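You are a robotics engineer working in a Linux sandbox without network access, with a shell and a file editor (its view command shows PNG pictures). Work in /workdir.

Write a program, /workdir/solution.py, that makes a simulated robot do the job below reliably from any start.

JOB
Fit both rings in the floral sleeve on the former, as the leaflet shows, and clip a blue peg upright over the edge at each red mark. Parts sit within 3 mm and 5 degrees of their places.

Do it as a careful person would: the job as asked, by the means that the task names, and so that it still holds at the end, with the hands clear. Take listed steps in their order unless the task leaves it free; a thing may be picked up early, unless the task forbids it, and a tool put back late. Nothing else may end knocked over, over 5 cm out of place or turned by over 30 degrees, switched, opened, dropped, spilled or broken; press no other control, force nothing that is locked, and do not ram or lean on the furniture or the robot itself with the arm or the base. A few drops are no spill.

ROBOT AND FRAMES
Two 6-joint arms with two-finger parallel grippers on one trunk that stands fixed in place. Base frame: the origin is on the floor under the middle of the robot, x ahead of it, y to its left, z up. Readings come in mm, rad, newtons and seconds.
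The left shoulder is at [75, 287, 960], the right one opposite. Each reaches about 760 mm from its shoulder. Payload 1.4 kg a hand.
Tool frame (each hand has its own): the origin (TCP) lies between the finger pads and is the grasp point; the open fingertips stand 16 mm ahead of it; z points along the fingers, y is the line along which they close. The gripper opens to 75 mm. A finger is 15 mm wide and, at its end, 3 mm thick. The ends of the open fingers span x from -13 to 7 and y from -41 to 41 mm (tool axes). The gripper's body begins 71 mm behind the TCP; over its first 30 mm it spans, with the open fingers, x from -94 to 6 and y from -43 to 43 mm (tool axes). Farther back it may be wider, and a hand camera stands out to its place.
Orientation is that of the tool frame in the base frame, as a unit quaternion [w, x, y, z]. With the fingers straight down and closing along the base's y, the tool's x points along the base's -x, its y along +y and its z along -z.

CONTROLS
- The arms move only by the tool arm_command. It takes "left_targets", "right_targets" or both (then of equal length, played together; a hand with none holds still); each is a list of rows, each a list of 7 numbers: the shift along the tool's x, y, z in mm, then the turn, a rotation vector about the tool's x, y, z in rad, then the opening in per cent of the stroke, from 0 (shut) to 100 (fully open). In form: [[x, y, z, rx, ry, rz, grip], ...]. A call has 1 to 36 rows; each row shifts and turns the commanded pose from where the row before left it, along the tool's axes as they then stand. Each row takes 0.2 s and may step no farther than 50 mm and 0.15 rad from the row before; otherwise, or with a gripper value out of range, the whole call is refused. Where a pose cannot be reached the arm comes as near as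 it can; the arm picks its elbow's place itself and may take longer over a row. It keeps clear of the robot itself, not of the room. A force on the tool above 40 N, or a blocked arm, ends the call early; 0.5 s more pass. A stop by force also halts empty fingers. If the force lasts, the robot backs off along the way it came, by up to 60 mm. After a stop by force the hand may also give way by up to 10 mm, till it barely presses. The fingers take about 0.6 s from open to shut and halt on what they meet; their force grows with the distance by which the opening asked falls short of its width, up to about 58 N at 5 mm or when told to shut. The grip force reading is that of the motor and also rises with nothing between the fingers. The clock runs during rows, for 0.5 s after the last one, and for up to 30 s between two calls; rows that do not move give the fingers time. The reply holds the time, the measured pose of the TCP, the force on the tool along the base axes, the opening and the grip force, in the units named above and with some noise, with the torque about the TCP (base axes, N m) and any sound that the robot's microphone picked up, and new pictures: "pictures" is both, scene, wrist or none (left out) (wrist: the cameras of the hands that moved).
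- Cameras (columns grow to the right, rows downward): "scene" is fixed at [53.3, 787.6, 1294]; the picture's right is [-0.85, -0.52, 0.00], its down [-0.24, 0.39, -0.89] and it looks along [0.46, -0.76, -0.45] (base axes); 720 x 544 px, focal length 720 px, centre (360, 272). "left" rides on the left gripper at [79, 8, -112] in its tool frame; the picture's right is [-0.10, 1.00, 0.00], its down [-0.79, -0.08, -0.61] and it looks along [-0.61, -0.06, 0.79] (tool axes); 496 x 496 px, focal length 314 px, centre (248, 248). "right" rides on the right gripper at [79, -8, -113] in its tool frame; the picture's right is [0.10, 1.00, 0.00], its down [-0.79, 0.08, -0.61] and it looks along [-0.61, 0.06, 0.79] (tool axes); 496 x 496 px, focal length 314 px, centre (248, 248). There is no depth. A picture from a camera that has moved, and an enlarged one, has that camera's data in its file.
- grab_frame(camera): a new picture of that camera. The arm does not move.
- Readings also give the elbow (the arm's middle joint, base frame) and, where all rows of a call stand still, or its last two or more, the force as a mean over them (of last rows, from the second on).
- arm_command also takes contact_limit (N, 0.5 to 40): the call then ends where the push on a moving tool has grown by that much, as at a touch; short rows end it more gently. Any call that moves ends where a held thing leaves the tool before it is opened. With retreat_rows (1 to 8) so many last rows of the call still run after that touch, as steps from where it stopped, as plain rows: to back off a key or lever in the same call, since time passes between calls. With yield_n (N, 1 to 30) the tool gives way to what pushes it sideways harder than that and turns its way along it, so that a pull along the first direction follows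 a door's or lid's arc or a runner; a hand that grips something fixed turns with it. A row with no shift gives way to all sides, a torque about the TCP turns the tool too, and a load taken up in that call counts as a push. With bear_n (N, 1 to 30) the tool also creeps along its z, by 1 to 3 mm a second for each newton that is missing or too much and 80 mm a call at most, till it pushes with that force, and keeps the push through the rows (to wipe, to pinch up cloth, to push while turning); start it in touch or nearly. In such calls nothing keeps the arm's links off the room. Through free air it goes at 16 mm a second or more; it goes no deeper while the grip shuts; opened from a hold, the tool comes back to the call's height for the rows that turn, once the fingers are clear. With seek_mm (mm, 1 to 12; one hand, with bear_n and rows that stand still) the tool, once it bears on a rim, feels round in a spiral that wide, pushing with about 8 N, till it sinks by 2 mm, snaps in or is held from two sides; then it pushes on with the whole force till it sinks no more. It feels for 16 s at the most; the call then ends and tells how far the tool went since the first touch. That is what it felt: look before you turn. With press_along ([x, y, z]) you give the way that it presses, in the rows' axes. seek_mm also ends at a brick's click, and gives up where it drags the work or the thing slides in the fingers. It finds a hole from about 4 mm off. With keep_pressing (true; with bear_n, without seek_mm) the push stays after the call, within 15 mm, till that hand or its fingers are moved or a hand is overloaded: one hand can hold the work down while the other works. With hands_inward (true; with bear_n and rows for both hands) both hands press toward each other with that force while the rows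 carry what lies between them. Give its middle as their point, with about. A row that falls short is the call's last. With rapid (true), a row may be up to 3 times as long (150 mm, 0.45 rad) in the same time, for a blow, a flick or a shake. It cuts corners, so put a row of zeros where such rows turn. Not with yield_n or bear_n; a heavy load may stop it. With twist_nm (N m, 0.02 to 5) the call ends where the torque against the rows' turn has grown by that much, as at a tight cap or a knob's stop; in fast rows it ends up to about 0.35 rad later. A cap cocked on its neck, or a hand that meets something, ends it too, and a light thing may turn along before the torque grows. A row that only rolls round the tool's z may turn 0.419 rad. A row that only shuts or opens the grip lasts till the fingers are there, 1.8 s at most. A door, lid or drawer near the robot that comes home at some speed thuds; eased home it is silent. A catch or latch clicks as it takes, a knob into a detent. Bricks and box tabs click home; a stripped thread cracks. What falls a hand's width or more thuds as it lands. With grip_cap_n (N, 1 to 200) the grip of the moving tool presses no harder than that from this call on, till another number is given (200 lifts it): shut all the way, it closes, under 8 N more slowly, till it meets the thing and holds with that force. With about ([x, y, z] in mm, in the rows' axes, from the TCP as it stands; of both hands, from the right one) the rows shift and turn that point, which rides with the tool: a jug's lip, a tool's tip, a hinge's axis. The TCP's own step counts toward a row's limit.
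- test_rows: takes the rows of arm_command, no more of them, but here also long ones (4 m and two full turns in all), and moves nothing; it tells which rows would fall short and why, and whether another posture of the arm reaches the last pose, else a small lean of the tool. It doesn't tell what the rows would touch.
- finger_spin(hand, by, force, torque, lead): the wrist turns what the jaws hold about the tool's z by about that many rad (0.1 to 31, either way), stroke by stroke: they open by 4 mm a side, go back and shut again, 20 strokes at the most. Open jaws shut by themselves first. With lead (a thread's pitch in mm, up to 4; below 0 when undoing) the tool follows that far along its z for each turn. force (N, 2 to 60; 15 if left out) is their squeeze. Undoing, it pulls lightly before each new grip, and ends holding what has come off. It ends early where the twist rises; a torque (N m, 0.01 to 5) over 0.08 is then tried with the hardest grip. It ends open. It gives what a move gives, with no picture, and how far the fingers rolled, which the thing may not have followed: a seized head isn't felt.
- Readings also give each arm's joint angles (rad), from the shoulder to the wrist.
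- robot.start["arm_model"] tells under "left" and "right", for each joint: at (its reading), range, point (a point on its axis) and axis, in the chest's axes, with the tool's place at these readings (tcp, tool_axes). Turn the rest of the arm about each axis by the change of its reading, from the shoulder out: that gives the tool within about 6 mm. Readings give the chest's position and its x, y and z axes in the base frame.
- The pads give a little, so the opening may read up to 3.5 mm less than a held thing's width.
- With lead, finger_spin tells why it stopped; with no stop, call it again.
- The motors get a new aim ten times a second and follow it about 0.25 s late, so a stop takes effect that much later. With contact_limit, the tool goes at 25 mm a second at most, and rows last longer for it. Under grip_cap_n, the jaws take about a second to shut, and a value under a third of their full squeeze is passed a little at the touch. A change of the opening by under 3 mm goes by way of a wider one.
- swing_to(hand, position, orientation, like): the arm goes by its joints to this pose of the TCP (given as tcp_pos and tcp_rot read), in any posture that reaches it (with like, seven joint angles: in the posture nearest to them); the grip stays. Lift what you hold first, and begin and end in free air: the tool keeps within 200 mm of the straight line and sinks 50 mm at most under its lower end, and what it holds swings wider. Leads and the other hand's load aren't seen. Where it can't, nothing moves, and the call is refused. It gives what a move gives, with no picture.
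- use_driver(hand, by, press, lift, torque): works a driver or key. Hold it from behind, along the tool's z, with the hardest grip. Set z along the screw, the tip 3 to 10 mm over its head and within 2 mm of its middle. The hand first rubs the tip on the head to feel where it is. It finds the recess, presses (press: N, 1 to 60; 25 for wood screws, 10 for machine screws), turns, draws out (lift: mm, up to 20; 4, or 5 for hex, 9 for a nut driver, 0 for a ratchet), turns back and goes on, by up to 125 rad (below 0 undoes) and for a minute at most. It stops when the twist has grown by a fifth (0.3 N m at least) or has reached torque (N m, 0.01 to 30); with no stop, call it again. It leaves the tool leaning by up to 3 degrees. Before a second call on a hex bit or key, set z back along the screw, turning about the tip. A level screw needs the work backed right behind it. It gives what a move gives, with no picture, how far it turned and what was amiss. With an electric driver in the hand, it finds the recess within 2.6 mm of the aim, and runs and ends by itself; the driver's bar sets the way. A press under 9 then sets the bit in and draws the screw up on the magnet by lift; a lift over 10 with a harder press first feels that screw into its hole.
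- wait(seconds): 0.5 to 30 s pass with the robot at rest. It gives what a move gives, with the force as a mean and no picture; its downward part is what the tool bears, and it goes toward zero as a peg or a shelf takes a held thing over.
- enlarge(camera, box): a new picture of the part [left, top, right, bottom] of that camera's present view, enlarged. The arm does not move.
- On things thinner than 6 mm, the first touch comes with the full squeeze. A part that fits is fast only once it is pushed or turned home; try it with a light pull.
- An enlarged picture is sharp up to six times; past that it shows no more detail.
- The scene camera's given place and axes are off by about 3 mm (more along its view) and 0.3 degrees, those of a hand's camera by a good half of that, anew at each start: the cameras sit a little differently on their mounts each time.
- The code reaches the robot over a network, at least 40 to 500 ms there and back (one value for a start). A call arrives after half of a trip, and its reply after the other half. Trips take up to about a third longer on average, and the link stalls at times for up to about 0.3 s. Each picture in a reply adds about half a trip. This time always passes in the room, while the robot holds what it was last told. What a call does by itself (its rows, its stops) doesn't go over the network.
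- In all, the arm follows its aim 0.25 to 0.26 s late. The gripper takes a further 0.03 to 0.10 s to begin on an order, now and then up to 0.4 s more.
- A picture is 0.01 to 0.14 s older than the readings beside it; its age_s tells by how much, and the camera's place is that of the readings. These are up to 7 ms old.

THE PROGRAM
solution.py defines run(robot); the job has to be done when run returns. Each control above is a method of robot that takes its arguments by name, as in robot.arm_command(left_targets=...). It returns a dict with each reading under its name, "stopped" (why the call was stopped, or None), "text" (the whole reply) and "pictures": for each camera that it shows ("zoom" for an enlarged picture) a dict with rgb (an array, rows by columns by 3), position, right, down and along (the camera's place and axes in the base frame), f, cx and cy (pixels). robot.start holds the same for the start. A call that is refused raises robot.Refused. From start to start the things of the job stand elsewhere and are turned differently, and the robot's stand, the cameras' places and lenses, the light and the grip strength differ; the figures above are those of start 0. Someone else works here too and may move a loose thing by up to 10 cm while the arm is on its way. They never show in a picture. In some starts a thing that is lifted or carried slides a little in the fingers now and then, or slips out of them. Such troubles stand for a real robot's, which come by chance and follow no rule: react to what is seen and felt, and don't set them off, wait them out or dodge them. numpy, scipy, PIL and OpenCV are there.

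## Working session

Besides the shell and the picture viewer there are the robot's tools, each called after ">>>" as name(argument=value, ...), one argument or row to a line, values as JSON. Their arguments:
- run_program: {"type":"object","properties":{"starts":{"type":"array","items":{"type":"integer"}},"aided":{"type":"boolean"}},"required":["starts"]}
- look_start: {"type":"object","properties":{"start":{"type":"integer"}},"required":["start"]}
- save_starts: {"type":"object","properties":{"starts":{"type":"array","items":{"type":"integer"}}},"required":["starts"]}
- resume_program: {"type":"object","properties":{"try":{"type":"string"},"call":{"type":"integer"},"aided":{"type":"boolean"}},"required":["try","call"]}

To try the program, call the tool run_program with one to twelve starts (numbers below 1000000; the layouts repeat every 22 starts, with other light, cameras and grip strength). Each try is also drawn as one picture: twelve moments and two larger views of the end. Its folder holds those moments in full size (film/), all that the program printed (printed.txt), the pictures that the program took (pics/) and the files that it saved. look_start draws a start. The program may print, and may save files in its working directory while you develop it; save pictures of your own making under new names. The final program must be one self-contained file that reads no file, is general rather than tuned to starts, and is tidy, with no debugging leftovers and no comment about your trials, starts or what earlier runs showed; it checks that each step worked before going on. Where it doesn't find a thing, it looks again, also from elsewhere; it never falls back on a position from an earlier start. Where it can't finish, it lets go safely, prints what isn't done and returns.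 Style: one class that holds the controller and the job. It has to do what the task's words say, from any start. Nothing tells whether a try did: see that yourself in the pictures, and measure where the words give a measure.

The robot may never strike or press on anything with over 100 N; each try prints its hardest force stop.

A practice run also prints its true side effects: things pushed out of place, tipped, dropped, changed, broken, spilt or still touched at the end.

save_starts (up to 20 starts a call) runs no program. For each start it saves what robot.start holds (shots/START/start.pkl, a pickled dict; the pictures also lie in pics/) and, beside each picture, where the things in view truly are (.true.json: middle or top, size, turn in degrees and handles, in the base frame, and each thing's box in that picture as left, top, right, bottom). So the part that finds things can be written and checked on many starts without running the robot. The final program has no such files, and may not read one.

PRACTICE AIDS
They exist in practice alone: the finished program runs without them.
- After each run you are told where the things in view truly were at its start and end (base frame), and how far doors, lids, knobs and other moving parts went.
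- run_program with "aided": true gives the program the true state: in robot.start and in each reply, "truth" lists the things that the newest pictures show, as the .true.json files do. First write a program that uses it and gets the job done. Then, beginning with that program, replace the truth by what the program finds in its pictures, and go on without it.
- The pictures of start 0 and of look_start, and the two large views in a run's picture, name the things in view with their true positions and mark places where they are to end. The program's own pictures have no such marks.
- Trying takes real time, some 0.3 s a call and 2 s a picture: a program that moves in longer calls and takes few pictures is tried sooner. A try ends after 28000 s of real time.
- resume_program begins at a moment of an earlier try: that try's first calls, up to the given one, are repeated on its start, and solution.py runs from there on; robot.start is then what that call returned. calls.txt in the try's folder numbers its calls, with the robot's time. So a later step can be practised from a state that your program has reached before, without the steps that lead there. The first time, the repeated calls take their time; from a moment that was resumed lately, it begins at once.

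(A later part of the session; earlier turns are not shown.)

```bash
cd /workdir && wc -l vis.py arm.py kit.py core.py job.py pegs.py dev.py build.py && cat core.py
```

```text
   507 vis.py
    68 arm.py
   132 kit.py
   429 core.py
   365 job.py
   323 pegs.py
    92 dev.py
    10 build.py
  1926 total
from kit import *

HANDS = ('left', 'right')
STROKE = 75.0
FRICTION = np.array([3.4, 17, 8, 9.5, 5, 5.3]) * 1e-3    # how far each joint trails its command, rad
SOFT_STEP = np.array([2, 1.5, 6, 9, 2.5, 2]) * 1e-3      # a joint trails less in steps smaller than this, rad
PLAY = np.array([4, 1, 1, 1, 2, 2]) * 1e-3               # half the play between motor and link, rad
LOST = np.array([2.6, 0, 0, 0, 0, 0]) * 1e-3             # how much of that a link is first taken to lag by, rad
BOARD_HEIGHT = 750.0                                     # a first guess at a table top; the pictures correct it
NAMES = {'plain': 'plain ring', 'sleeve': 'sleeve', 'spoked': 'spoked ring', 'post': 'post'}


class Trouble(Exception):
    """A step did not work."""


def other(hand):
    return HANDS[hand == 'left']


def found(item, share=0.7, count=25):
    return item.seen >= count and item.share >= share


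class Job:
    def __init__(self, robot):
        self.robot = robot
        self.readings = dict(robot.start)
        self.board = np.eye(4)
        self.world = {}
        self.racked, self.clipped, self.fitted = set(range(9)), {}, set()
        self.turning = 0                       # a turn of the former that has not been measured yet
        self.arms = {}
        for hand in HANDS:
            chain = calibrate_chain(make_chain(robot.start, hand))
            self.arms[hand] = Rec(chain=chain, q=chain.at, aim=chain.at, sag=np.zeros(6),
                                  play=np.zeros(6), travel=np.zeros(6), grip=100.0,
                                  sightings=[], bodies={}, held=None, load=None, lens=make_view(robot.start['pictures'][hand]))
        self.note(robot.start)
        for arm in self.arms.values():
            arm.mount = inv(forward(arm.chain, arm.q)[0]) @ arm.lens.pose

    # ------------------------------------------------------------ readings and their errors

    def note(self, reply):
        """Takes in a reply; the joint readings are sharpened with the tool's finer position."""
        self.readings.update(reply)
        for hand, arm in self.arms.items():
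            q = np.array(self.readings[hand + '_joint angles'])[JOINTS]
            w, x, y, z = self.readings[hand + '_tcp_rot']
            read = pose(self.readings[hand + '_tcp_pos'], Rotation.from_quat([x, y, z, w]).as_matrix())
            tool, jacobian = forward(arm.chain, q)
            weight = 1 / spread(0.12, 0.05)
            a = jacobian * weight[:, None]
            q = q + np.linalg.solve(a.T @ a + np.eye(6) / 0.5e-3 ** 2, a.T @ (offset(read, tool) * weight))
            change = q - arm.q
            arm.play = np.clip(arm.play + change / PLAY, -1, 1)
            arm.travel = arm.travel + np.where(np.abs(change) > 0.8e-3, np.abs(change), 0)
            arm.q = q
        return reply

    def width(self, hand):
        return self.readings[hand + '_grip_width']

    def posture(self, hand, q, play=None):
        """The tool's pose as read (board frame), and the terms in which the reading's error is modelled."""
        arm = self.arms[hand]
        play = arm.play if play is None else play
        tool, jacobian = forward(arm.chain, q - LOST * play)
        base = carry(tool[:3, 3] - arm.chain.points[0])
        own = np.kron(np.eye(2), tool[:3, :3])
        load = (carry(tool[:3, :3] @ [-44, 0, -120]) @ jacobian)[2] / 500
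        terms = np.c_[jacobian * 2.5 * DEG, base * spread(15, 2), own * spread(3, 1), jacobian * load * DEG,
                      jacobian * (q - arm.chain.at) * 0.7 * DEG, jacobian * (PLAY - LOST) * play]
        to_board = np.kron(np.eye(2), self.board[:3, :3].T)
        return Rec(q=q, pose=inv(self.board) @ tool, terms=to_board @ terms, jacobian=to_board @ jacobian,
                   travel=arm.travel + np.abs(q - arm.q))

    @staticmethod
    def stacked(postures):
        return Rec(**{key: np.array([vars(p)[key] for p in postures]) for key in ('q', 'terms', 'jacobian', 'travel')})

    @staticmethod
    def kinship(a, b):
        """Covariance of the reading errors between two stacks of postures."""
        near = np.exp(-0.5 * ((a.q[:, None] - b.q) ** 2).sum(2) / 0.6 ** 2)
        recent = np.exp(-np.abs(a.travel[:, None] - b.travel) / 0.02) * (0.3 * PLAY) ** 2
        out = (a.jacobian[:, None] * recent[:, :, None]) @ b.jacobian.transpose(0, 2, 1)
        out = (out + near[:, :, None, None] * doubt(1.5, 0.3)).transpose(0, 2, 1, 3).reshape(6 * len(a.q), -1)
        return out + a.terms.reshape(len(out), -1) @ b.terms.reshape(6 * len(b.q), -1).T

    def learn(self, hand, tool, point, unsure, beyond=np.zeros(6)):
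        """Adds a sighting of where the tool truly is; its covariance and a further step are given about that point.

        Earlier sightings from nearby that it plainly contradicts are dropped.
        """
        arm = self.arms[hand]
        here = self.posture(hand, arm.q)
        lever = carry(tool[:3, 3] - point)
        here.error, here.doubt = offset(tool, here.pose) + lever @ beyond, lever @ unsure @ lever.T + doubt(0.1, 0.03)
        surprise = here.error - offset(self.tool(hand), here.pose)
        if surprise @ np.linalg.solve(self.tool_doubt(hand, tool[:3, 3]) + here.doubt, surprise) > 60:
            self.debug('SURPRISE', hand, surprise[:3], surprise[3:] / DEG)
            arm.sightings = [s for s in arm.sightings if np.linalg.norm(s.q - arm.q) > 0.4]
        if len(arm.sightings) >= 40:
            qs = np.array([s.q for s in arm.sightings] + [arm.q])
            gaps = np.linalg.norm(qs[:, None] - qs, axis=2) + np.tril(np.full((len(qs),) * 2, 99.0))
            del arm.sightings[gaps.min(1)[:-4].argmin()]
        arm.sightings.append(here)
        arm.stack = self.stacked(arm.sightings)
        arm.precision = np.linalg.inv(self.kinship(arm.stack, arm.stack) + block_diag(*[s.doubt for s in arm.sightings]))
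        arm.weights = arm.precision @ np.concatenate([s.error for s in arm.sightings])

    def truly(self, hand, here):
        arm = self.arms[hand]
        return nudge(here.pose, self.kinship(self.stacked([here]), arm.stack) @ arm.weights) if arm.sightings else here.pose

    def tool(self, hand):
        """The tool's true pose in the board's frame."""
        return self.truly(hand, self.posture(hand, self.arms[hand].q))

    def tool_doubt(self, hand, point):
        """The covariance of the tool's pose, about that point."""
        arm = self.arms[hand]
        here = self.posture(hand, arm.q)
        unsure = self.kinship(self.stacked([here]), self.stacked([here]))
        if arm.sightings:
            link = self.kinship(self.stacked([here]), arm.stack)
            unsure = unsure - link @ arm.precision @ link.T
        lever = carry(point - self.truly(hand, here)[:3, 3])
        return lever @ unsure @ lever.T

    def solve(self, hand, goal, rounds=2):
        """Joint readings at which the tool truly stands at the goal, with the reach and joint room to spare."""
        chain = self.arms[hand].chain
        read = goal
        for _ in range(rounds):
            here = self.posture(hand, inverse(chain, self.board @ read)[0], np.zeros(6))
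            read = goal @ inv(self.truly(hand, here)) @ here.pose
        return inverse(chain, self.board @ read)

    # ------------------------------------------------------------ planning

    def shoulder(self, hand):
        return apply(inv(self.board), self.arms[hand].chain.points[0])

    def reach(self, hand, *goals):
        """The reach that the arm has to spare at the hardest of the goals; a near joint limit counts too."""
        return min(min(spare, 200 * room) for _, spare, room in (self.solve(hand, goal, 1) for goal in goals))

    def best_tilt(self, hand, goals, low, high):
        """The tilt (from low to high degrees) that suits the goals which a function of it gives, with its cost."""
        options = []
        for tilt in np.arange(low, high + 0.1, 2.0):
            spare = self.reach(hand, *goals(tilt * DEG))
            cost = tilt + 2 * max(tilt - 62, 0) + 2 * max(26 - spare, 0) + 1000 * (spare < 6)
            options.append(Rec(tilt=tilt * DEG, cost=cost))
            if spare > 26:
                break
        return min(options, key=lambda option: option.cost)

    def lifted(self, hand, goal, height):
        """The goal raised by that height; drawn in and turned to point away from the shoulder if the arm needs it."""
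        back = unit((self.shoulder(hand) - goal[:3, 3]) * [1, 1, 0])
        swing = np.clip(wrap(bearing(-back) + np.pi / 2 - bearing(goal[:3, 1])), *np.array([-0.4, 0.4]) * height * DEG)
        options = []
        for ease in np.linspace(0, 1, 9):
            option = pose(goal[:3, 3] + height * (Z + ease * back), turn(Z * ease * swing) @ goal[:3, :3])
            options.append((self.reach(hand, option), option))
            if options[-1][0] > 18:
                break
        return max(options, key=lambda option: option[0])[1]

    def leaned(self, hand, goal, pivot, spare=20.0):
        """The goal, with the fingers tipped up about the pivot till the arm has that reach to spare.

        An arm that is nearly stretched out sways for seconds after a move.
        """
        options = []
        for extra in np.arange(0, 20, 1.0) * DEG:
            option = about(pivot, -goal[:3, 1] * extra) @ goal
            options.append((self.reach(hand, option), option))
            if options[-1][0] > spare:
                break
        return max(options, key=lambda option: option[0])[1]

    def clearance(self, hand, tool, width, *touched):
        """How near the hand and its load come there to the table and to what they are not meant to touch."""
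        arm, width = self.arms[hand], round(width)
        if width not in arm.bodies:
            arm.bodies[width] = thing(hand_body(width, arm.mount), np.eye(4))
        riding = [moved(item, tool @ item.pose) for item in (arm.bodies[width], arm.load) if item]
        return min([apply(a.pose, a.cloud)[:, 2].min() + 12 for a in riding]
                   + [gap(a, b) for a in riding for name, b in self.world.items() if name not in touched])

    def vantage(self, hand, target, aside=0.0, distance=330.0, dip=40 * DEG):
        """A pose from which the hand's camera sees the target below its fingers, as near to that as the arm allows."""
        for ease, stretch in product(np.linspace(0, 1, 11), (80, -100)):
            heading, slope = bearing(target - self.shoulder(hand)) + aside * (1 - ease / 2), dip * (1 - ease / 2)
            axes = tool_axes(heading, 70 * DEG - slope)
            eye = target + (distance + stretch * ease) * (np.sin(slope) * Z - np.cos(slope) * spoke(heading))
            goal = pose(eye - axes @ self.arms[hand].mount[:3, 3], axes)
            if self.reach(hand, goal) > 20:
                return goal
        raise Trouble('there is no place to look from')

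    # ------------------------------------------------------------ moving

    def play(self, hand, aims, **options):
        """Commands these joint angles in turn, with a row or more for each."""
        arm = self.arms[hand]
        aims, last, rows = list(aims), forward(arm.chain, arm.aim)[0], []
        while aims:
            here = forward(arm.chain, aims[0])[0]
            step = inv(last) @ here
            row = np.r_[step[:3, 3], rotvec(step[:3, :3]), arm.grip]
            if np.linalg.norm(row[:3]) > 49 or np.linalg.norm(row[3:6]) > 0.148:
                aims.insert(0, (arm.aim + aims[0]) / 2)
            else:
                rows.append(row.tolist())
                last, arm.aim = here, aims.pop(0)
        for first in range(0, len(rows), 36):
            reply = self.note(self.robot.arm_command(**{hand + '_targets': rows[first:first + 36]}, **options))
            self.debug_send(hand, len(rows))
            if reply['stopped']:
                self.debug('STOP', reply['text'])
                self.swing(hand, arm.q)
                raise Trouble(f'the {hand} arm was stopped: {reply["stopped"]}')

    def swing(self, hand, q):
        """Goes to these joint angles by swing_to, which also fixes what the arm is commanded to."""
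        arm = self.arms[hand]
        goal = forward(arm.chain, q)[0]
        x, y, z, w = Rotation.from_matrix(goal[:3, :3]).as_quat()
        self.note(self.robot.swing_to(hand=hand, position=goal[:3, 3].tolist(), orientation=[w, x, y, z],
                                      like=np.insert(q, 2, 0.0).tolist()))
        arm.aim = q

    def follow(self, hand, way_points, pace):
        """Runs through joint way points, leading each joint by its friction; pace is mm a row."""
        arm = self.arms[hand]
        self.debug_go(hand, way_points)
        last, steps = arm.q, []
        for q in way_points:
            count = int(np.linalg.norm((forward(arm.chain, q)[1] @ (q - last))[:3]) / pace * 0.9) + 1
            steps += list(np.linspace(last, q, count + 1)[1:])
            last = q
        lead = arm.sag + FRICTION * np.tanh(np.diff([arm.q] + steps, axis=0) / SOFT_STEP)
        self.play(hand, np.clip(steps + lead, *arm.chain.limits.T))

    def straight(self, hand, last, *goals):
        """Joint way points along straight lines from a pose through the goals."""
        way_points = []
        for goal in goals:
            step = offset(goal, last)
            count = int(max(np.linalg.norm(step[:3]) / 42, np.linalg.norm(step[3:]) / 0.125)) + 1
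            way_points += [self.solve(hand, nudge(last, step * (k + 1) / count))[0] for k in range(count)]
            last = goal
        return way_points

    def go(self, hand, *goals, pace=42.0):
        """Moves along straight lines through the goals."""
        self.follow(hand, self.straight(hand, self.tool(hand), *goals), pace)

    def travel(self, hand, goal):
        """Goes up, across and down to the goal, so high that the hand and its load clear everything."""
        start, width = self.tool(hand), self.arms[hand].grip * STROKE / 100
        for height in np.arange(min(start[2, 3], goal[2, 3]), 460, 20):
            up, down = (self.lifted(hand, end, max(height - end[2, 3], 0)) for end in (start, goal))
            step = offset(down, up)
            count = int(np.linalg.norm(step[:3]) / 30 + np.linalg.norm(step[3:]) / 0.3) + 2
            across = np.linspace(self.solve(hand, up)[0], self.solve(hand, down)[0], count)
            if all(self.clearance(hand, self.truly(hand, self.posture(hand, q)), width) > 15 for q in across):
                way_points = self.straight(hand, start, up) + list(across[1:]) + self.straight(hand, down, goal)
                return self.follow(hand, way_points, 45.0)
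        raise Trouble('there is no free way')

    def rise(self, hand, height, pace=12.0):
        """Moves straight up or down with the three joints that work in the arm's upright plane."""
        arm = self.arms[hand]
        tool = self.tool(hand)
        goal = raised(tool, height)
        if height > 0:
            goal = self.leaned(hand, goal, apply(goal, CORNER), min(self.reach(hand, tool) - 1, 12))
        steps = np.linspace(0, offset(goal, tool), int(abs(height) / pace) + 2)
        qs = np.array([self.solve(hand, nudge(tool, step))[0] for step in steps])
        self.follow(hand, arm.q + (qs[1:] - qs[0]) * [0, 1, 1, 1, 0, 0], pace)

    def settle(self, hand, goal, within, point=(0, 0, 0), axes=np.eye(3), tries=5):
        """Brings a point of the tool to its goal by small moves; within is a spread along the axes.

        The shoulder's lift is the roughest joint, so it is left still where the others can do the work.
        """
        arm = self.arms[hand]
        scale, sag = np.kron(np.eye(2), axes.T) / within[:, None], arm.sag

        def error_after(change):
            tool = self.truly(hand, self.posture(hand, arm.q + change, np.clip(arm.play + change / PLAY, -1, 1)))
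            return scale @ offset(goal @ pose(point), tool @ pose(point))

        for attempt in range(tries + 1):
            change = np.zeros(6)
            error = error_after(change)
            if np.abs(error).max() < 1 or attempt == tries:
                self.debug_settled(hand, attempt, error * within)
                if np.abs(error).max() > 1.5:
                    arm.sag = sag
                return
            rates = scale @ carry(self.tool(hand)[:3, :3] @ point) @ self.posture(hand, arm.q).jacobian
            options = []
            for lift in (0, 1):
                a = rates * [1, lift, 1, 1, 1, 1]
                gain = np.linalg.solve(a.T @ a + np.eye(6) / 0.1 ** 2, a.T)
                options.append((((error - a @ gain @ error) ** 2).sum() + 0.3 * ((a[:, 1] * 3e-3) ** 2).sum(), gain))
            gain = min(options, key=lambda option: option[0])[1]
            for _ in range(6):
                change = change + 0.8 * gain @ error_after(change)
            aim = arm.q + change
            self.follow(hand, [aim], pace=8.0)
            arm.sag = np.clip(arm.sag + 0.3 * np.clip(aim - arm.q, -0.01, 0.01), -0.02, 0.02)
            self.debug_settle(hand, error, change, change + arm.q - aim)

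    def set_grip(self, hand, width, **options):
        arm = self.arms[hand]
        arm.grip = 100 * width / STROKE
        self.play(hand, [arm.aim], **options)

    # ------------------------------------------------------------ looking

    def snap(self, hand, point=None, size=None):
        """A new picture of that hand's camera; with a point, enlarged to show that size around it."""
        if point is None:
            return make_view(self.note(self.robot.grab_frame(camera=hand))['pictures'][hand])
        arm = self.arms[hand]
        camera = self.tool(hand) @ arm.mount
        half = np.clip(arm.lens.f * size / 2 / apply(inv(camera), point)[2], arm.lens.size.min() / 12, arm.lens.size.min() / 2)
        middle = np.clip(project(arm.lens, camera, point), half, arm.lens.size - half)
        box = [int(n) for n in np.r_[middle - half, middle + half]]
        return make_view(self.note(self.robot.enlarge(camera=hand, box=box))['pictures']['zoom'])

    def camera(self, hand):
        """That hand's camera as expected, with what rides in front of it."""
        arm = self.arms[hand]
        place = self.tool(hand) @ arm.mount
        screens = [thing(hand_solids(self.width(hand)), np.eye(4))] + [arm.load] * (arm.held is not None)
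        return Rec(pose=place, doubt=self.tool_doubt(hand, place[:3, 3]) + doubt(0.5, 0.15),
                   screens=[reframed(s, inv(arm.mount)) for s in screens])

    def carried(self, hand):
        """What that hand holds, in the board's frame."""
        return reframed(self.arms[hand].load, self.tool(hand))

    def match(self, hand, view, camera, things):
        """Fits the named things to a picture; the other things only hide."""
        screens = [item for name, item in self.world.items() if name not in things]
        screens.append(thing(hand_solids(self.width(other(hand)) + 2), self.tool(other(hand))))
        if self.arms[other(hand)].held is not None and 'load' not in things:
            screens.append(self.carried(other(hand)))
        result = fit(view, camera, list(things.values()), screens)
        result.things = dict(zip(things, result.things))
        return result

    def look(self, hand, point=None, size=None, view=None):
        """Takes a picture and learns from it where the hands, the things and what is held truly are."""
        arm = self.arms[hand]
        view, expected, result = view or self.snap(hand, point, size), self.camera(hand), None
        for stray, slack in ((1, 1), (9, 50)):
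            camera = moved(expected, expected.pose, expected.doubt * stray)
            things = {name: moved(item, item.pose, item.doubt + item.slack * slack) for name, item in self.world.items()}
            trial = self.match(hand, view, camera, things)
            self.debug_look(hand, view, trial)
            if result is None or trial.score > result.score + 0.08:
                result, prior = trial, camera
                self.debug_wide(stray > 1)
            if result.score > 0.6:
                break
        result.view, result.good = view, result.score > 0.42
        if result.good:
            self.learn(hand, result.camera.pose @ inv(arm.mount), result.camera.pose[:3, 3], *evidence(prior, result.camera))
        for name, item in result.things.items():
            if result.good and found(item, 0.55):
                self.world[name] = item
            else:
                self.world[name].seen, self.world[name].share = item.seen, item.share * result.good
        result.camera.doubt = np.zeros((6, 6))
        result.camera.screens = result.camera.screens[:1]
        for holder in HANDS:
            if self.arms[holder].held is not None and (result.good or holder == hand):
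                self.track(holder, hand, result)
        return result

    def track(self, holder, hand, result):
        """Finds what a hand holds in a picture, and shares out the news between the hand's pose and its hold."""
        arm = self.arms[holder]
        load = self.carried(holder)
        place, stray = self.tool(hand) @ arm.mount, 0
        if holder != hand:
            place, stray = result.camera.pose, self.tool_doubt(holder, load.pose[:3, 3]) + doubt(0.2, 0.1)
        # A thing's size in the picture tells little of how far off it is.
        sight = np.r_[load.pose[:3, 3] - place[:3, 3], 0, 0, 0] * 0.4 / load.radius
        camera, seen = moved(result.camera, place, np.outer(sight, sight)), None
        slid = reframed(moved(arm.load, arm.load.pose, arm.load.slide), self.tool(holder)).doubt
        for slack in (load.slack, load.slack + slid):
            expected = moved(load, load.pose, load.doubt + slack + stray)
            trial = self.match(hand, result.view, camera, {'load': expected})
            if seen is None or trial.score > best.score + 0.08 and trial.things['load'].share > 0.75:
                self.debug_slid(seen is not None)
                best, seen, prior = trial, trial.things['load'], expected
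            if seen.share > 0.7:
                break
        self.debug_look(hand, result.view, best, load)
        if found(seen, 0.55, 15):
            if holder != hand:
                hold, (unsure, beyond) = prior.doubt - stray, evidence(prior, seen)
                self.learn(holder, seen.pose @ inv(arm.load.pose), seen.pose[:3, 3], unsure + hold, beyond)
                gain = hold @ np.linalg.inv(prior.doubt)
                seen.doubt = hold - gain @ (prior.doubt - seen.doubt) @ gain.T
            arm.load = reframed(seen, inv(self.tool(holder)))
        arm.load.seen, arm.load.share = seen.seen, seen.share

    def calibrate_camera(self, hand, view):
        """Finds where the camera sits on its mount from the open fingers in its picture."""
        arm = self.arms[hand]
        camera = Rec(pose=arm.mount, doubt=doubt(2.5, 0), screens=[])
        result = fit(view, camera, [thing(finger_contours(self.width(hand)), np.eye(4))])
        self.debug('mount', hand, result.camera.pose[:3, 3], arm.mount[:3, 3], result.score)
        if found(result.things[0]):
            arm.mount = result.camera.pose
        return found(result.things[0])
```

```bash
cd /workdir && cat pegs.py
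```

```text
    # ------------------------------------------------------------ turning the former

    def stand_by(self, hand):
        """Puts a hand where it is out of the other's way and its camera sees the top of the former."""
        aside, distance = (-25, 440) if hand == 'left' else (45, 500)
        goal = self.vantage(hand, Z * 110, aside * DEG, distance, 33 * DEG)
        if np.linalg.norm(goal[:3, 3] - self.tool(hand)[:3, 3]) > 40:
            self.travel(hand, goal)

    def post_tilt(self, hand, *angles):
        return self.best_tilt(hand, lambda tilt: [raised(post_pinch(a, tilt), 10) for a in angles], 42, 70)

    def turn_former(self, hand, post, goal):
        """Turns the former by one of its posts, till that post stands at the goal's bearing."""
        self.stand_by(other(hand))
        if self.turning:
            self.find_turn(other(hand))
        for _ in range(3):
            begin = yaw_of(self.world['former'].pose) + post * 120 * DEG
            angle = wrap(goal - begin)
            if abs(angle) < 5 * DEG:
                return
            tilt = self.post_tilt(hand, begin, goal).tilt
            self.debug('turn', hand, post, begin / DEG, goal / DEG, tilt / DEG)

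            def grasp(turned=0.0):
                return self.world['former'].pose @ post_pinch(post * 120 * DEG + turned, tilt)

            self.arms[hand].grip = 100 * 28 / STROKE
            self.travel(hand, self.lifted(hand, grasp(), 26))
            self.look(hand)
            axes = turn(Z * begin)
            self.settle(hand, raised(grasp(), 20), spread([2.5, 2, 4], 1.2), CORNER, axes)
            self.descend(hand, raised(grasp(), 0.5), spread([2.5, 2, 1.5], 1.2), axes)
            self.grip(hand, 'post', POST_WIDTH - 2.5, POST_WIDTH + 2.5)
            self.turning = angle
            arc = np.linspace(0, angle + 2.5 * DEG * np.sign(angle), int(abs(angle) / (4 * DEG)) + 2)
            self.go(hand, *[raised(grasp(turned), -3) for turned in arc[1:]])
            self.set_grip(hand, 28)
            self.rise(hand, 30)
            self.find_turn(other(hand))
        raise Trouble('the former does not turn')

    def find_turn(self, hand):
        """Measures how far the former has turned, and checks that all on it has come along."""
        parts = ('former', 'sleeve', 'spoked')
        before = {name: self.world[name] for name in (*parts, *self.clipped.values())}

        def suppose(angle, unsure):
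            motion = about(before['former'].pose[:3, 3], Z * angle)
            for name, item in before.items():
                more = doubt([1.2, 1.2, 0], [0, 0, unsure * (name != 'sleeve')])
                self.world[name] = moved(item, motion @ item.pose, item.doubt + more)

        view, best = self.snap(hand, Z * 100, 270), None
        for angle in np.linspace(self.turning, 0, int(abs(self.turning) / (12 * DEG)) + 2):
            suppose(angle, 3.5)
            trial = self.match(hand, view, self.camera(hand), {name: self.world[name] for name in ('board', *parts)})
            self.debug_look(hand, view, trial)
            if best is None or trial.score > best.score:
                best = trial
            if found(trial.things['former'], 0.8) and found(trial.things['spoked'], 0.8):
                break
        suppose(wrap(yaw_of(best.things['former'].pose) - yaw_of(before['former'].pose)), 1.5)
        self.turning = 0
        self.look(hand, view=view)
        self.debug('turned', 'former', self.world['former'].pose[:3, 3], yaw_of(self.world['former'].pose) / DEG, yaw_of(self.world['spoked'].pose) / DEG)
        self.check_seats()

    def check_seats(self):
        """Stops the work where the spoked ring or the sleeve has left its seat."""
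        for name in ('spoked', 'sleeve'):
            if not self.in_place(name, 9, 6) and self.world[name].seen > 100:
                raise Trouble(f'the {NAMES[name]} has left its seat')

    # ------------------------------------------------------------ the pegs

    def peg_place(self, mark, lean=PEG_CLIPPED / 2):
        """The pose of a peg whose jaws close evenly on the ring and the sleeve at that mark.

        At the usual lean its outer half stands upright against the sleeve.
        """
        ring, sleeve = self.world['spoked'].pose, self.world['sleeve'].pose
        angle = yaw_of(ring) + MARKS[mark]
        rim = apply(sleeve, SLEEVE * spoke(angle - yaw_of(sleeve)) + Z * SLEEVE_HEIGHT)
        wall = min((rim - ring[:3, 3]) @ spoke(angle), SLEEVE)
        pivot = ring[:3, 3] * [1, 1, 0] + ((wall + RING - WIRE) / 2 + PEG_RISE * lean) * spoke(angle)
        return pose(pivot + Z * ((RIM + rim[2]) / 2 + PEG_RISE), turn(Z * angle) @ turn(Y * lean))

    def peg_aim(self, mark):
        """Where a peg is let go: it rises and leans out a little as it bites."""
        return raised(self.peg_place(mark, 4 * DEG), -0.7)

    def peg_tilt(self, hand, angle):
        """The tilt with which that hand best clips a peg on at that bearing."""
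        place = pose(SLEEVE * spoke(angle) + Z * (RIM + PEG_RISE + 22), turn(Z * angle) @ turn(Y * PEG_ON_RAIL / 2))
        rack = [racked_peg(2) @ pose(yaw=10 * DEG)] if hand == 'left' else []
        return self.best_tilt(hand, lambda tilt: [p @ peg_pinch(-np.pi / 2, tilt) for p in [place] + rack], 36, 72)

    def grab_peg(self, hand, peg, hold):
        """Comes down on a standing peg and pinches its handles, which opens its jaws."""
        self.arms[hand].grip = 100 * 32 / STROKE
        grasp = self.world[peg].pose @ hold
        hover = next((z for z in (22, 34, 46) if self.clearance(hand, raised(grasp, z), 32, peg) > 10), 58)
        self.travel(hand, self.lifted(hand, grasp, hover))
        for unsure in (doubt([0.3, 0.6, 1.2], 0.5), doubt([1, 6, 3], [5, 2, 2])):
            self.world[peg].doubt = self.world[peg].doubt + unsure
            self.look(hand)
            if found(self.world[peg], 0.45, 15):
                break
        else:
            raise Trouble('a peg is not in its place')
        rest = self.world[peg].pose
        self.go(hand, raised(rest @ hold, 14), raised(rest @ hold, 1), pace=12)
        self.settle(hand, rest @ hold, spread([2, 1.5, 1.3], 1.5), CORNER, rest[:3, :3])
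        self.grip(hand, peg, 3, 10)
        held = inv(self.tool(hand)) @ rest
        held = about(CORNER, np.cross(held[:3, 0], Y * np.sign(held[1, 0]))) @ held
        held[1, 3] = 0
        self.hold(hand, peg, thing(peg_solids(PEG_OPEN), held), doubt(0.25, 0.2), doubt([3.5, 0.3, 3.5], [1, 6, 1]))

    def release_peg(self, hand, gape):
        """Lets the held peg's jaws close, and lifts the fingers clear."""
        peg = self.arms[hand].held
        self.let_go(hand, 28)
        self.world[peg] = thing(peg_solids(gape), self.world[peg].pose, doubt([1.2, 1.2, 1.8], 2.5), doubt([0.2, 0.2, 0.3], 0.25))
        self.rise(hand, 24)

    def rail_hold(self, hand, peg, place, tilt):
        """A pinch at that tilt on the peg, were it standing at that place on the rail, or None."""
        for askew, spare, room in ((5, 20, 8), (10, 8, 1)):
            hold = peg_pinch((askew - 90) * DEG, tilt)
            if self.reach(hand, place @ hold, raised(place @ hold, 26)) > spare and self.clearance(hand, place @ hold, 32, peg) > room:
                return hold

    def slide_peg(self, hand, peg, tilt):
        """Slides a peg along the rail to where the fingers can take it at that tilt."""
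        start = self.world[peg].pose
        places = (pose([PEG_SLOTS[0][0], y, PEG_SLOTS[0][2]], racked_peg(0)[:3, :3])
                  for y in np.arange(RAIL_END, start[1, 3], 15.0)[::-1])
        places = [place for place in places if self.rail_hold(hand, peg, place, tilt) is not None][:3]
        if not places:
            raise Trouble('a peg cannot be taken from the rail')
        holds = [peg_pinch(heading * DEG, lean * DEG) for heading in (-85, 85) for lean in (40, 30, 20, 10)]
        hold = max(holds, key=lambda h: min(30, self.reach(hand, raised(start @ h, 22), places[-1] @ h)))
        self.debug('slide', peg, start[1, 3], places[-1][1, 3], bearing(hold[:3, 2]) / DEG, np.arccos(-hold[2, 2]) / DEG)
        self.grab_peg(hand, peg, hold)
        goal = pose(places[-1][:3, 3] - self.carried(hand).pose[:3, 3]) @ self.tool(hand)
        self.go(hand, goal, pace=20)
        self.settle(hand, goal, spread([2, 4, 2], 2), CORNER)
        self.release_peg(hand, PEG_ON_RAIL)
        place = pose([places[-1][0, 3], *self.world[peg].pose[1:3, 3]], places[-1][:3, :3])
        self.world[peg] = moved(self.world[peg], place, doubt([0.3, 2, 1.5], [3, 0.5, 0.5]))

    def fetch_peg(self, hand, tilt):
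        """Takes a peg off the rail: the left hand from the left end of the row, the right from the right end."""
        if not self.racked:
            raise Trouble('no peg is left on the rail')
        peg = (max if hand == 'left' else min)(self.racked, key=lambda name: self.world[name].pose[1, 3])
        if self.rail_hold(hand, peg, self.world[peg].pose, tilt) is None:
            self.slide_peg(hand, peg, tilt)
        hold = self.rail_hold(hand, peg, self.world[peg].pose, tilt)
        if hold is None:
            raise Trouble('a peg cannot be taken from the rail')
        self.debug('fetch', hand, peg, tilt / DEG, bearing(hold[:3, 2]) / DEG)
        self.grab_peg(hand, peg, hold)
        self.racked.remove(peg)
        self.rise(hand, 26)

    def aim_peg(self, hand, mark, height, within, point):
        """Corrects the hand and watches the held peg, till that point of the peg stands so high over its aim."""
        arm = self.arms[hand]
        for attempt in range(7):
            aim = raised(self.peg_aim(mark), height)
            self.settle(hand, aim @ inv(arm.load.pose), 0.8 * within, apply(arm.load.pose, point), aim[:3, :3], tries=4)
            self.watch(hand, self.peg_place(mark)[:3, 3] * [0.5, 0.5, 0.9], 200, own=attempt % 2 == (height == 0))
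            error = offset(inv(raised(self.peg_aim(mark), height)) @ self.carried(hand).pose @ pose(point), pose(point))
            self.debug('peg error', height, error[:3], error[3:] / DEG)
            if (np.abs(error) < within * (1 + attempt / 8)).all():
                return
        raise Trouble('a peg does not line up')

    def lower_peg(self, hand, mark):
        """Lines the held peg's open jaws up over the edge at a mark, and lowers them astride it."""
        arm = self.arms[hand]

        def stage(height):
            return raised(self.peg_aim(mark), height) @ inv(arm.load.pose)

        self.travel(hand, self.lifted(hand, stage(0), 34))
        self.unsure_hold(hand, 1.2, 2.0)
        self.watch(hand, self.peg_place(mark)[:3, 3] * [0.5, 0.5, 0.9], 200)
        self.go(hand, stage(22), pace=8)
        self.aim_peg(hand, mark, 22, spread([1.2, 2, 3.5], [1.8, 1.8, 3]), -Z * 30)
        self.rise(hand, stage(3)[2, 3] - self.tool(hand)[2, 3], pace=5)

    def peg_sits(self, mark, shift=2.4, turn_deg=4.2):
        """Whether the peg at that mark was last seen at its place."""
        peg = self.world[self.clipped[mark]]
        error = offset(inv(self.peg_place(mark)) @ peg.pose, np.eye(4))
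        self.debug('peg placed', mark, error[:3], error[3:] / DEG, peg.seen, peg.share)
        return np.linalg.norm(error[:3]) < shift and np.linalg.norm(error[3:]) < turn_deg * DEG

    def clip_peg(self, hand, mark):
        """Clips a peg from the rail over the edge at a mark, and sets it right where it is not."""
        arm = self.arms[hand]
        tilt = self.peg_tilt(hand, yaw_of(self.peg_place(mark))).tilt
        self.stand_by(other(hand))
        for _ in range(3):
            if mark in self.clipped:
                self.grab_peg(hand, self.clipped[mark], peg_pinch(-np.pi / 2, tilt))
                del self.clipped[mark]
            else:
                if arm.held is None:
                    self.fetch_peg(hand, tilt)
                self.lower_peg(hand, mark)
            self.aim_peg(hand, mark, 0, spread([1.6, 1.3, 1.2], [1.8, 1.8, 3]), -Z * 8)
            peg = self.clipped[mark] = arm.held
            self.release_peg(hand, PEG_CLIPPED)
            self.look(other(hand), Z * 105, 270)
            seen = found(self.world[peg], 0.55)
            self.look(hand)
            self.check_seats()
            if not seen and not found(self.world[peg], 0.55):
                raise Trouble('a peg did not stay on the edge')
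            if self.peg_sits(mark):
                return

    def plan_pegs(self):
        """The bearings at which the right and the left hand stop turning each post, and the hand for the peg before it."""
        def post(hand, angle):
            return self.post_tilt(hand, angle).cost

        def peg(hand, angle):
            return self.peg_tilt(hand, angle).cost

        def strain(*costs):
            return max(costs) + 0.1 * sum(costs)

        last = min(np.array([120, 125]) * DEG, key=lambda a: 8 * (a > 121 * DEG) + strain(
            post('left', a), post('right', a + 120 * DEG), peg('right', a + 20 * DEG), min(peg(h, a - 20 * DEG) for h in HANDS)))
        half = min(np.arange(160, 201, 10) * DEG, key=lambda a: strain(post('left', a), post('right', a), peg('right', a - 60 * DEG)))
        return half, last, min(HANDS, key=lambda hand: peg(hand, last - 20 * DEG))

    # ------------------------------------------------------------ the job

    def steps(self):
        """The leaflet's steps. The former is turned to bring each mark within reach, and ends as it stood."""
        for step in (self.survey, self.fit_plain_ring, self.fit_sleeve, self.fit_spoked_ring):
            yield step,
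        half, last, hand = self.plan_pegs()
        self.debug('plan', half / DEG, last / DEG, hand)
        for post in (2, 0, 1):
            yield self.turn_former, 'right', post, half
            yield self.clip_peg, 'right', (3 * post - 2) % 9
            yield self.turn_former, 'left', post, last
            yield self.clip_peg, hand, (3 * post - 1) % 9
            yield self.clip_peg, 'right', 3 * post

    def recover(self):
        """After a step has failed: finds out what the hands still hold, and lifts them clear."""
        for hand, arm in self.arms.items():
            if arm.held is not None and self.width(hand) < 0.45 * arm.held_width:
                self.debug('LOST', hand, arm.held, self.carried(hand).pose[:3, 3])
                name = arm.held
                self.let_go(hand, 20)
                self.racked.discard(name)
                if name not in NAMES:
                    del self.world[name]
            elif arm.held is None and arm.grip == 0:
                self.set_grip(hand, min(self.width(hand) + 14, STROKE), grip_cap_n=200)
            if arm.sightings and self.clearance(hand, self.tool(hand), self.width(hand)) < 25:
                self.rise(hand, 20)
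                self.go(hand, self.lifted(hand, self.tool(hand), 35), pace=20)

    def attempt(self, step, *arguments):
        """Does a step; where it fails, recovers and does it anew."""
        for tries_left in (3, 2, 1, 0):
            try:
                return step(*arguments)
            except (Trouble, self.robot.Refused) as trouble:
                print(f'{step.__name__}: {trouble}')
                self.debug('TROUBLE', trouble)
                self.recover()
                if not tries_left:
                    raise

    def withdraw(self):
        """Puts back whatever a hand still holds, and takes the hands away from the work."""
        for hand, arm in self.arms.items():
            if arm.held is not None:
                self.travel(hand, self.lifted(hand, arm.origin, 40))
                self.settle(hand, raised(arm.origin, 30), spread([1.5, 1.5, 4], 1.5), CORNER)
                self.descend(hand, arm.origin, spread(2, 2), np.eye(3))
                self.let_go(hand, arm.held_width + 14)
                self.rise(hand, 30)
            if arm.sightings:
                self.stand_by(hand)

    def undone(self):
        """What is not done, after a last look with both cameras."""
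        if 'spoked' in self.fitted:
            for hand in HANDS:
                self.look(hand, Z * 105, 270)
            self.fitted -= {name for name in ('sleeve', 'spoked') if not self.in_place(name, 3, 5)}
        amiss = [f'the {NAMES[name]} is not in its place' for name in HOME if name not in self.fitted]
        amiss += [f'the peg at mark {mark + 1} sits amiss' for mark in self.clipped if not self.peg_sits(mark, 3, 5)]
        return amiss + [f'mark {mark + 1} has no peg' for mark in range(9) if mark not in self.clipped]

    def run(self):
        try:
            for step in self.steps():
                self.debug_step(step)
                self.attempt(*step)
        except (Trouble, self.robot.Refused):
            print('The job is given up.')
        try:
            self.attempt(self.withdraw)
        except (Trouble, self.robot.Refused):
            print('The hands could not be withdrawn.')
        amiss = self.undone()
        print('Not done: ' + '; '.join(amiss) + '.' if amiss else 'Done.')
```

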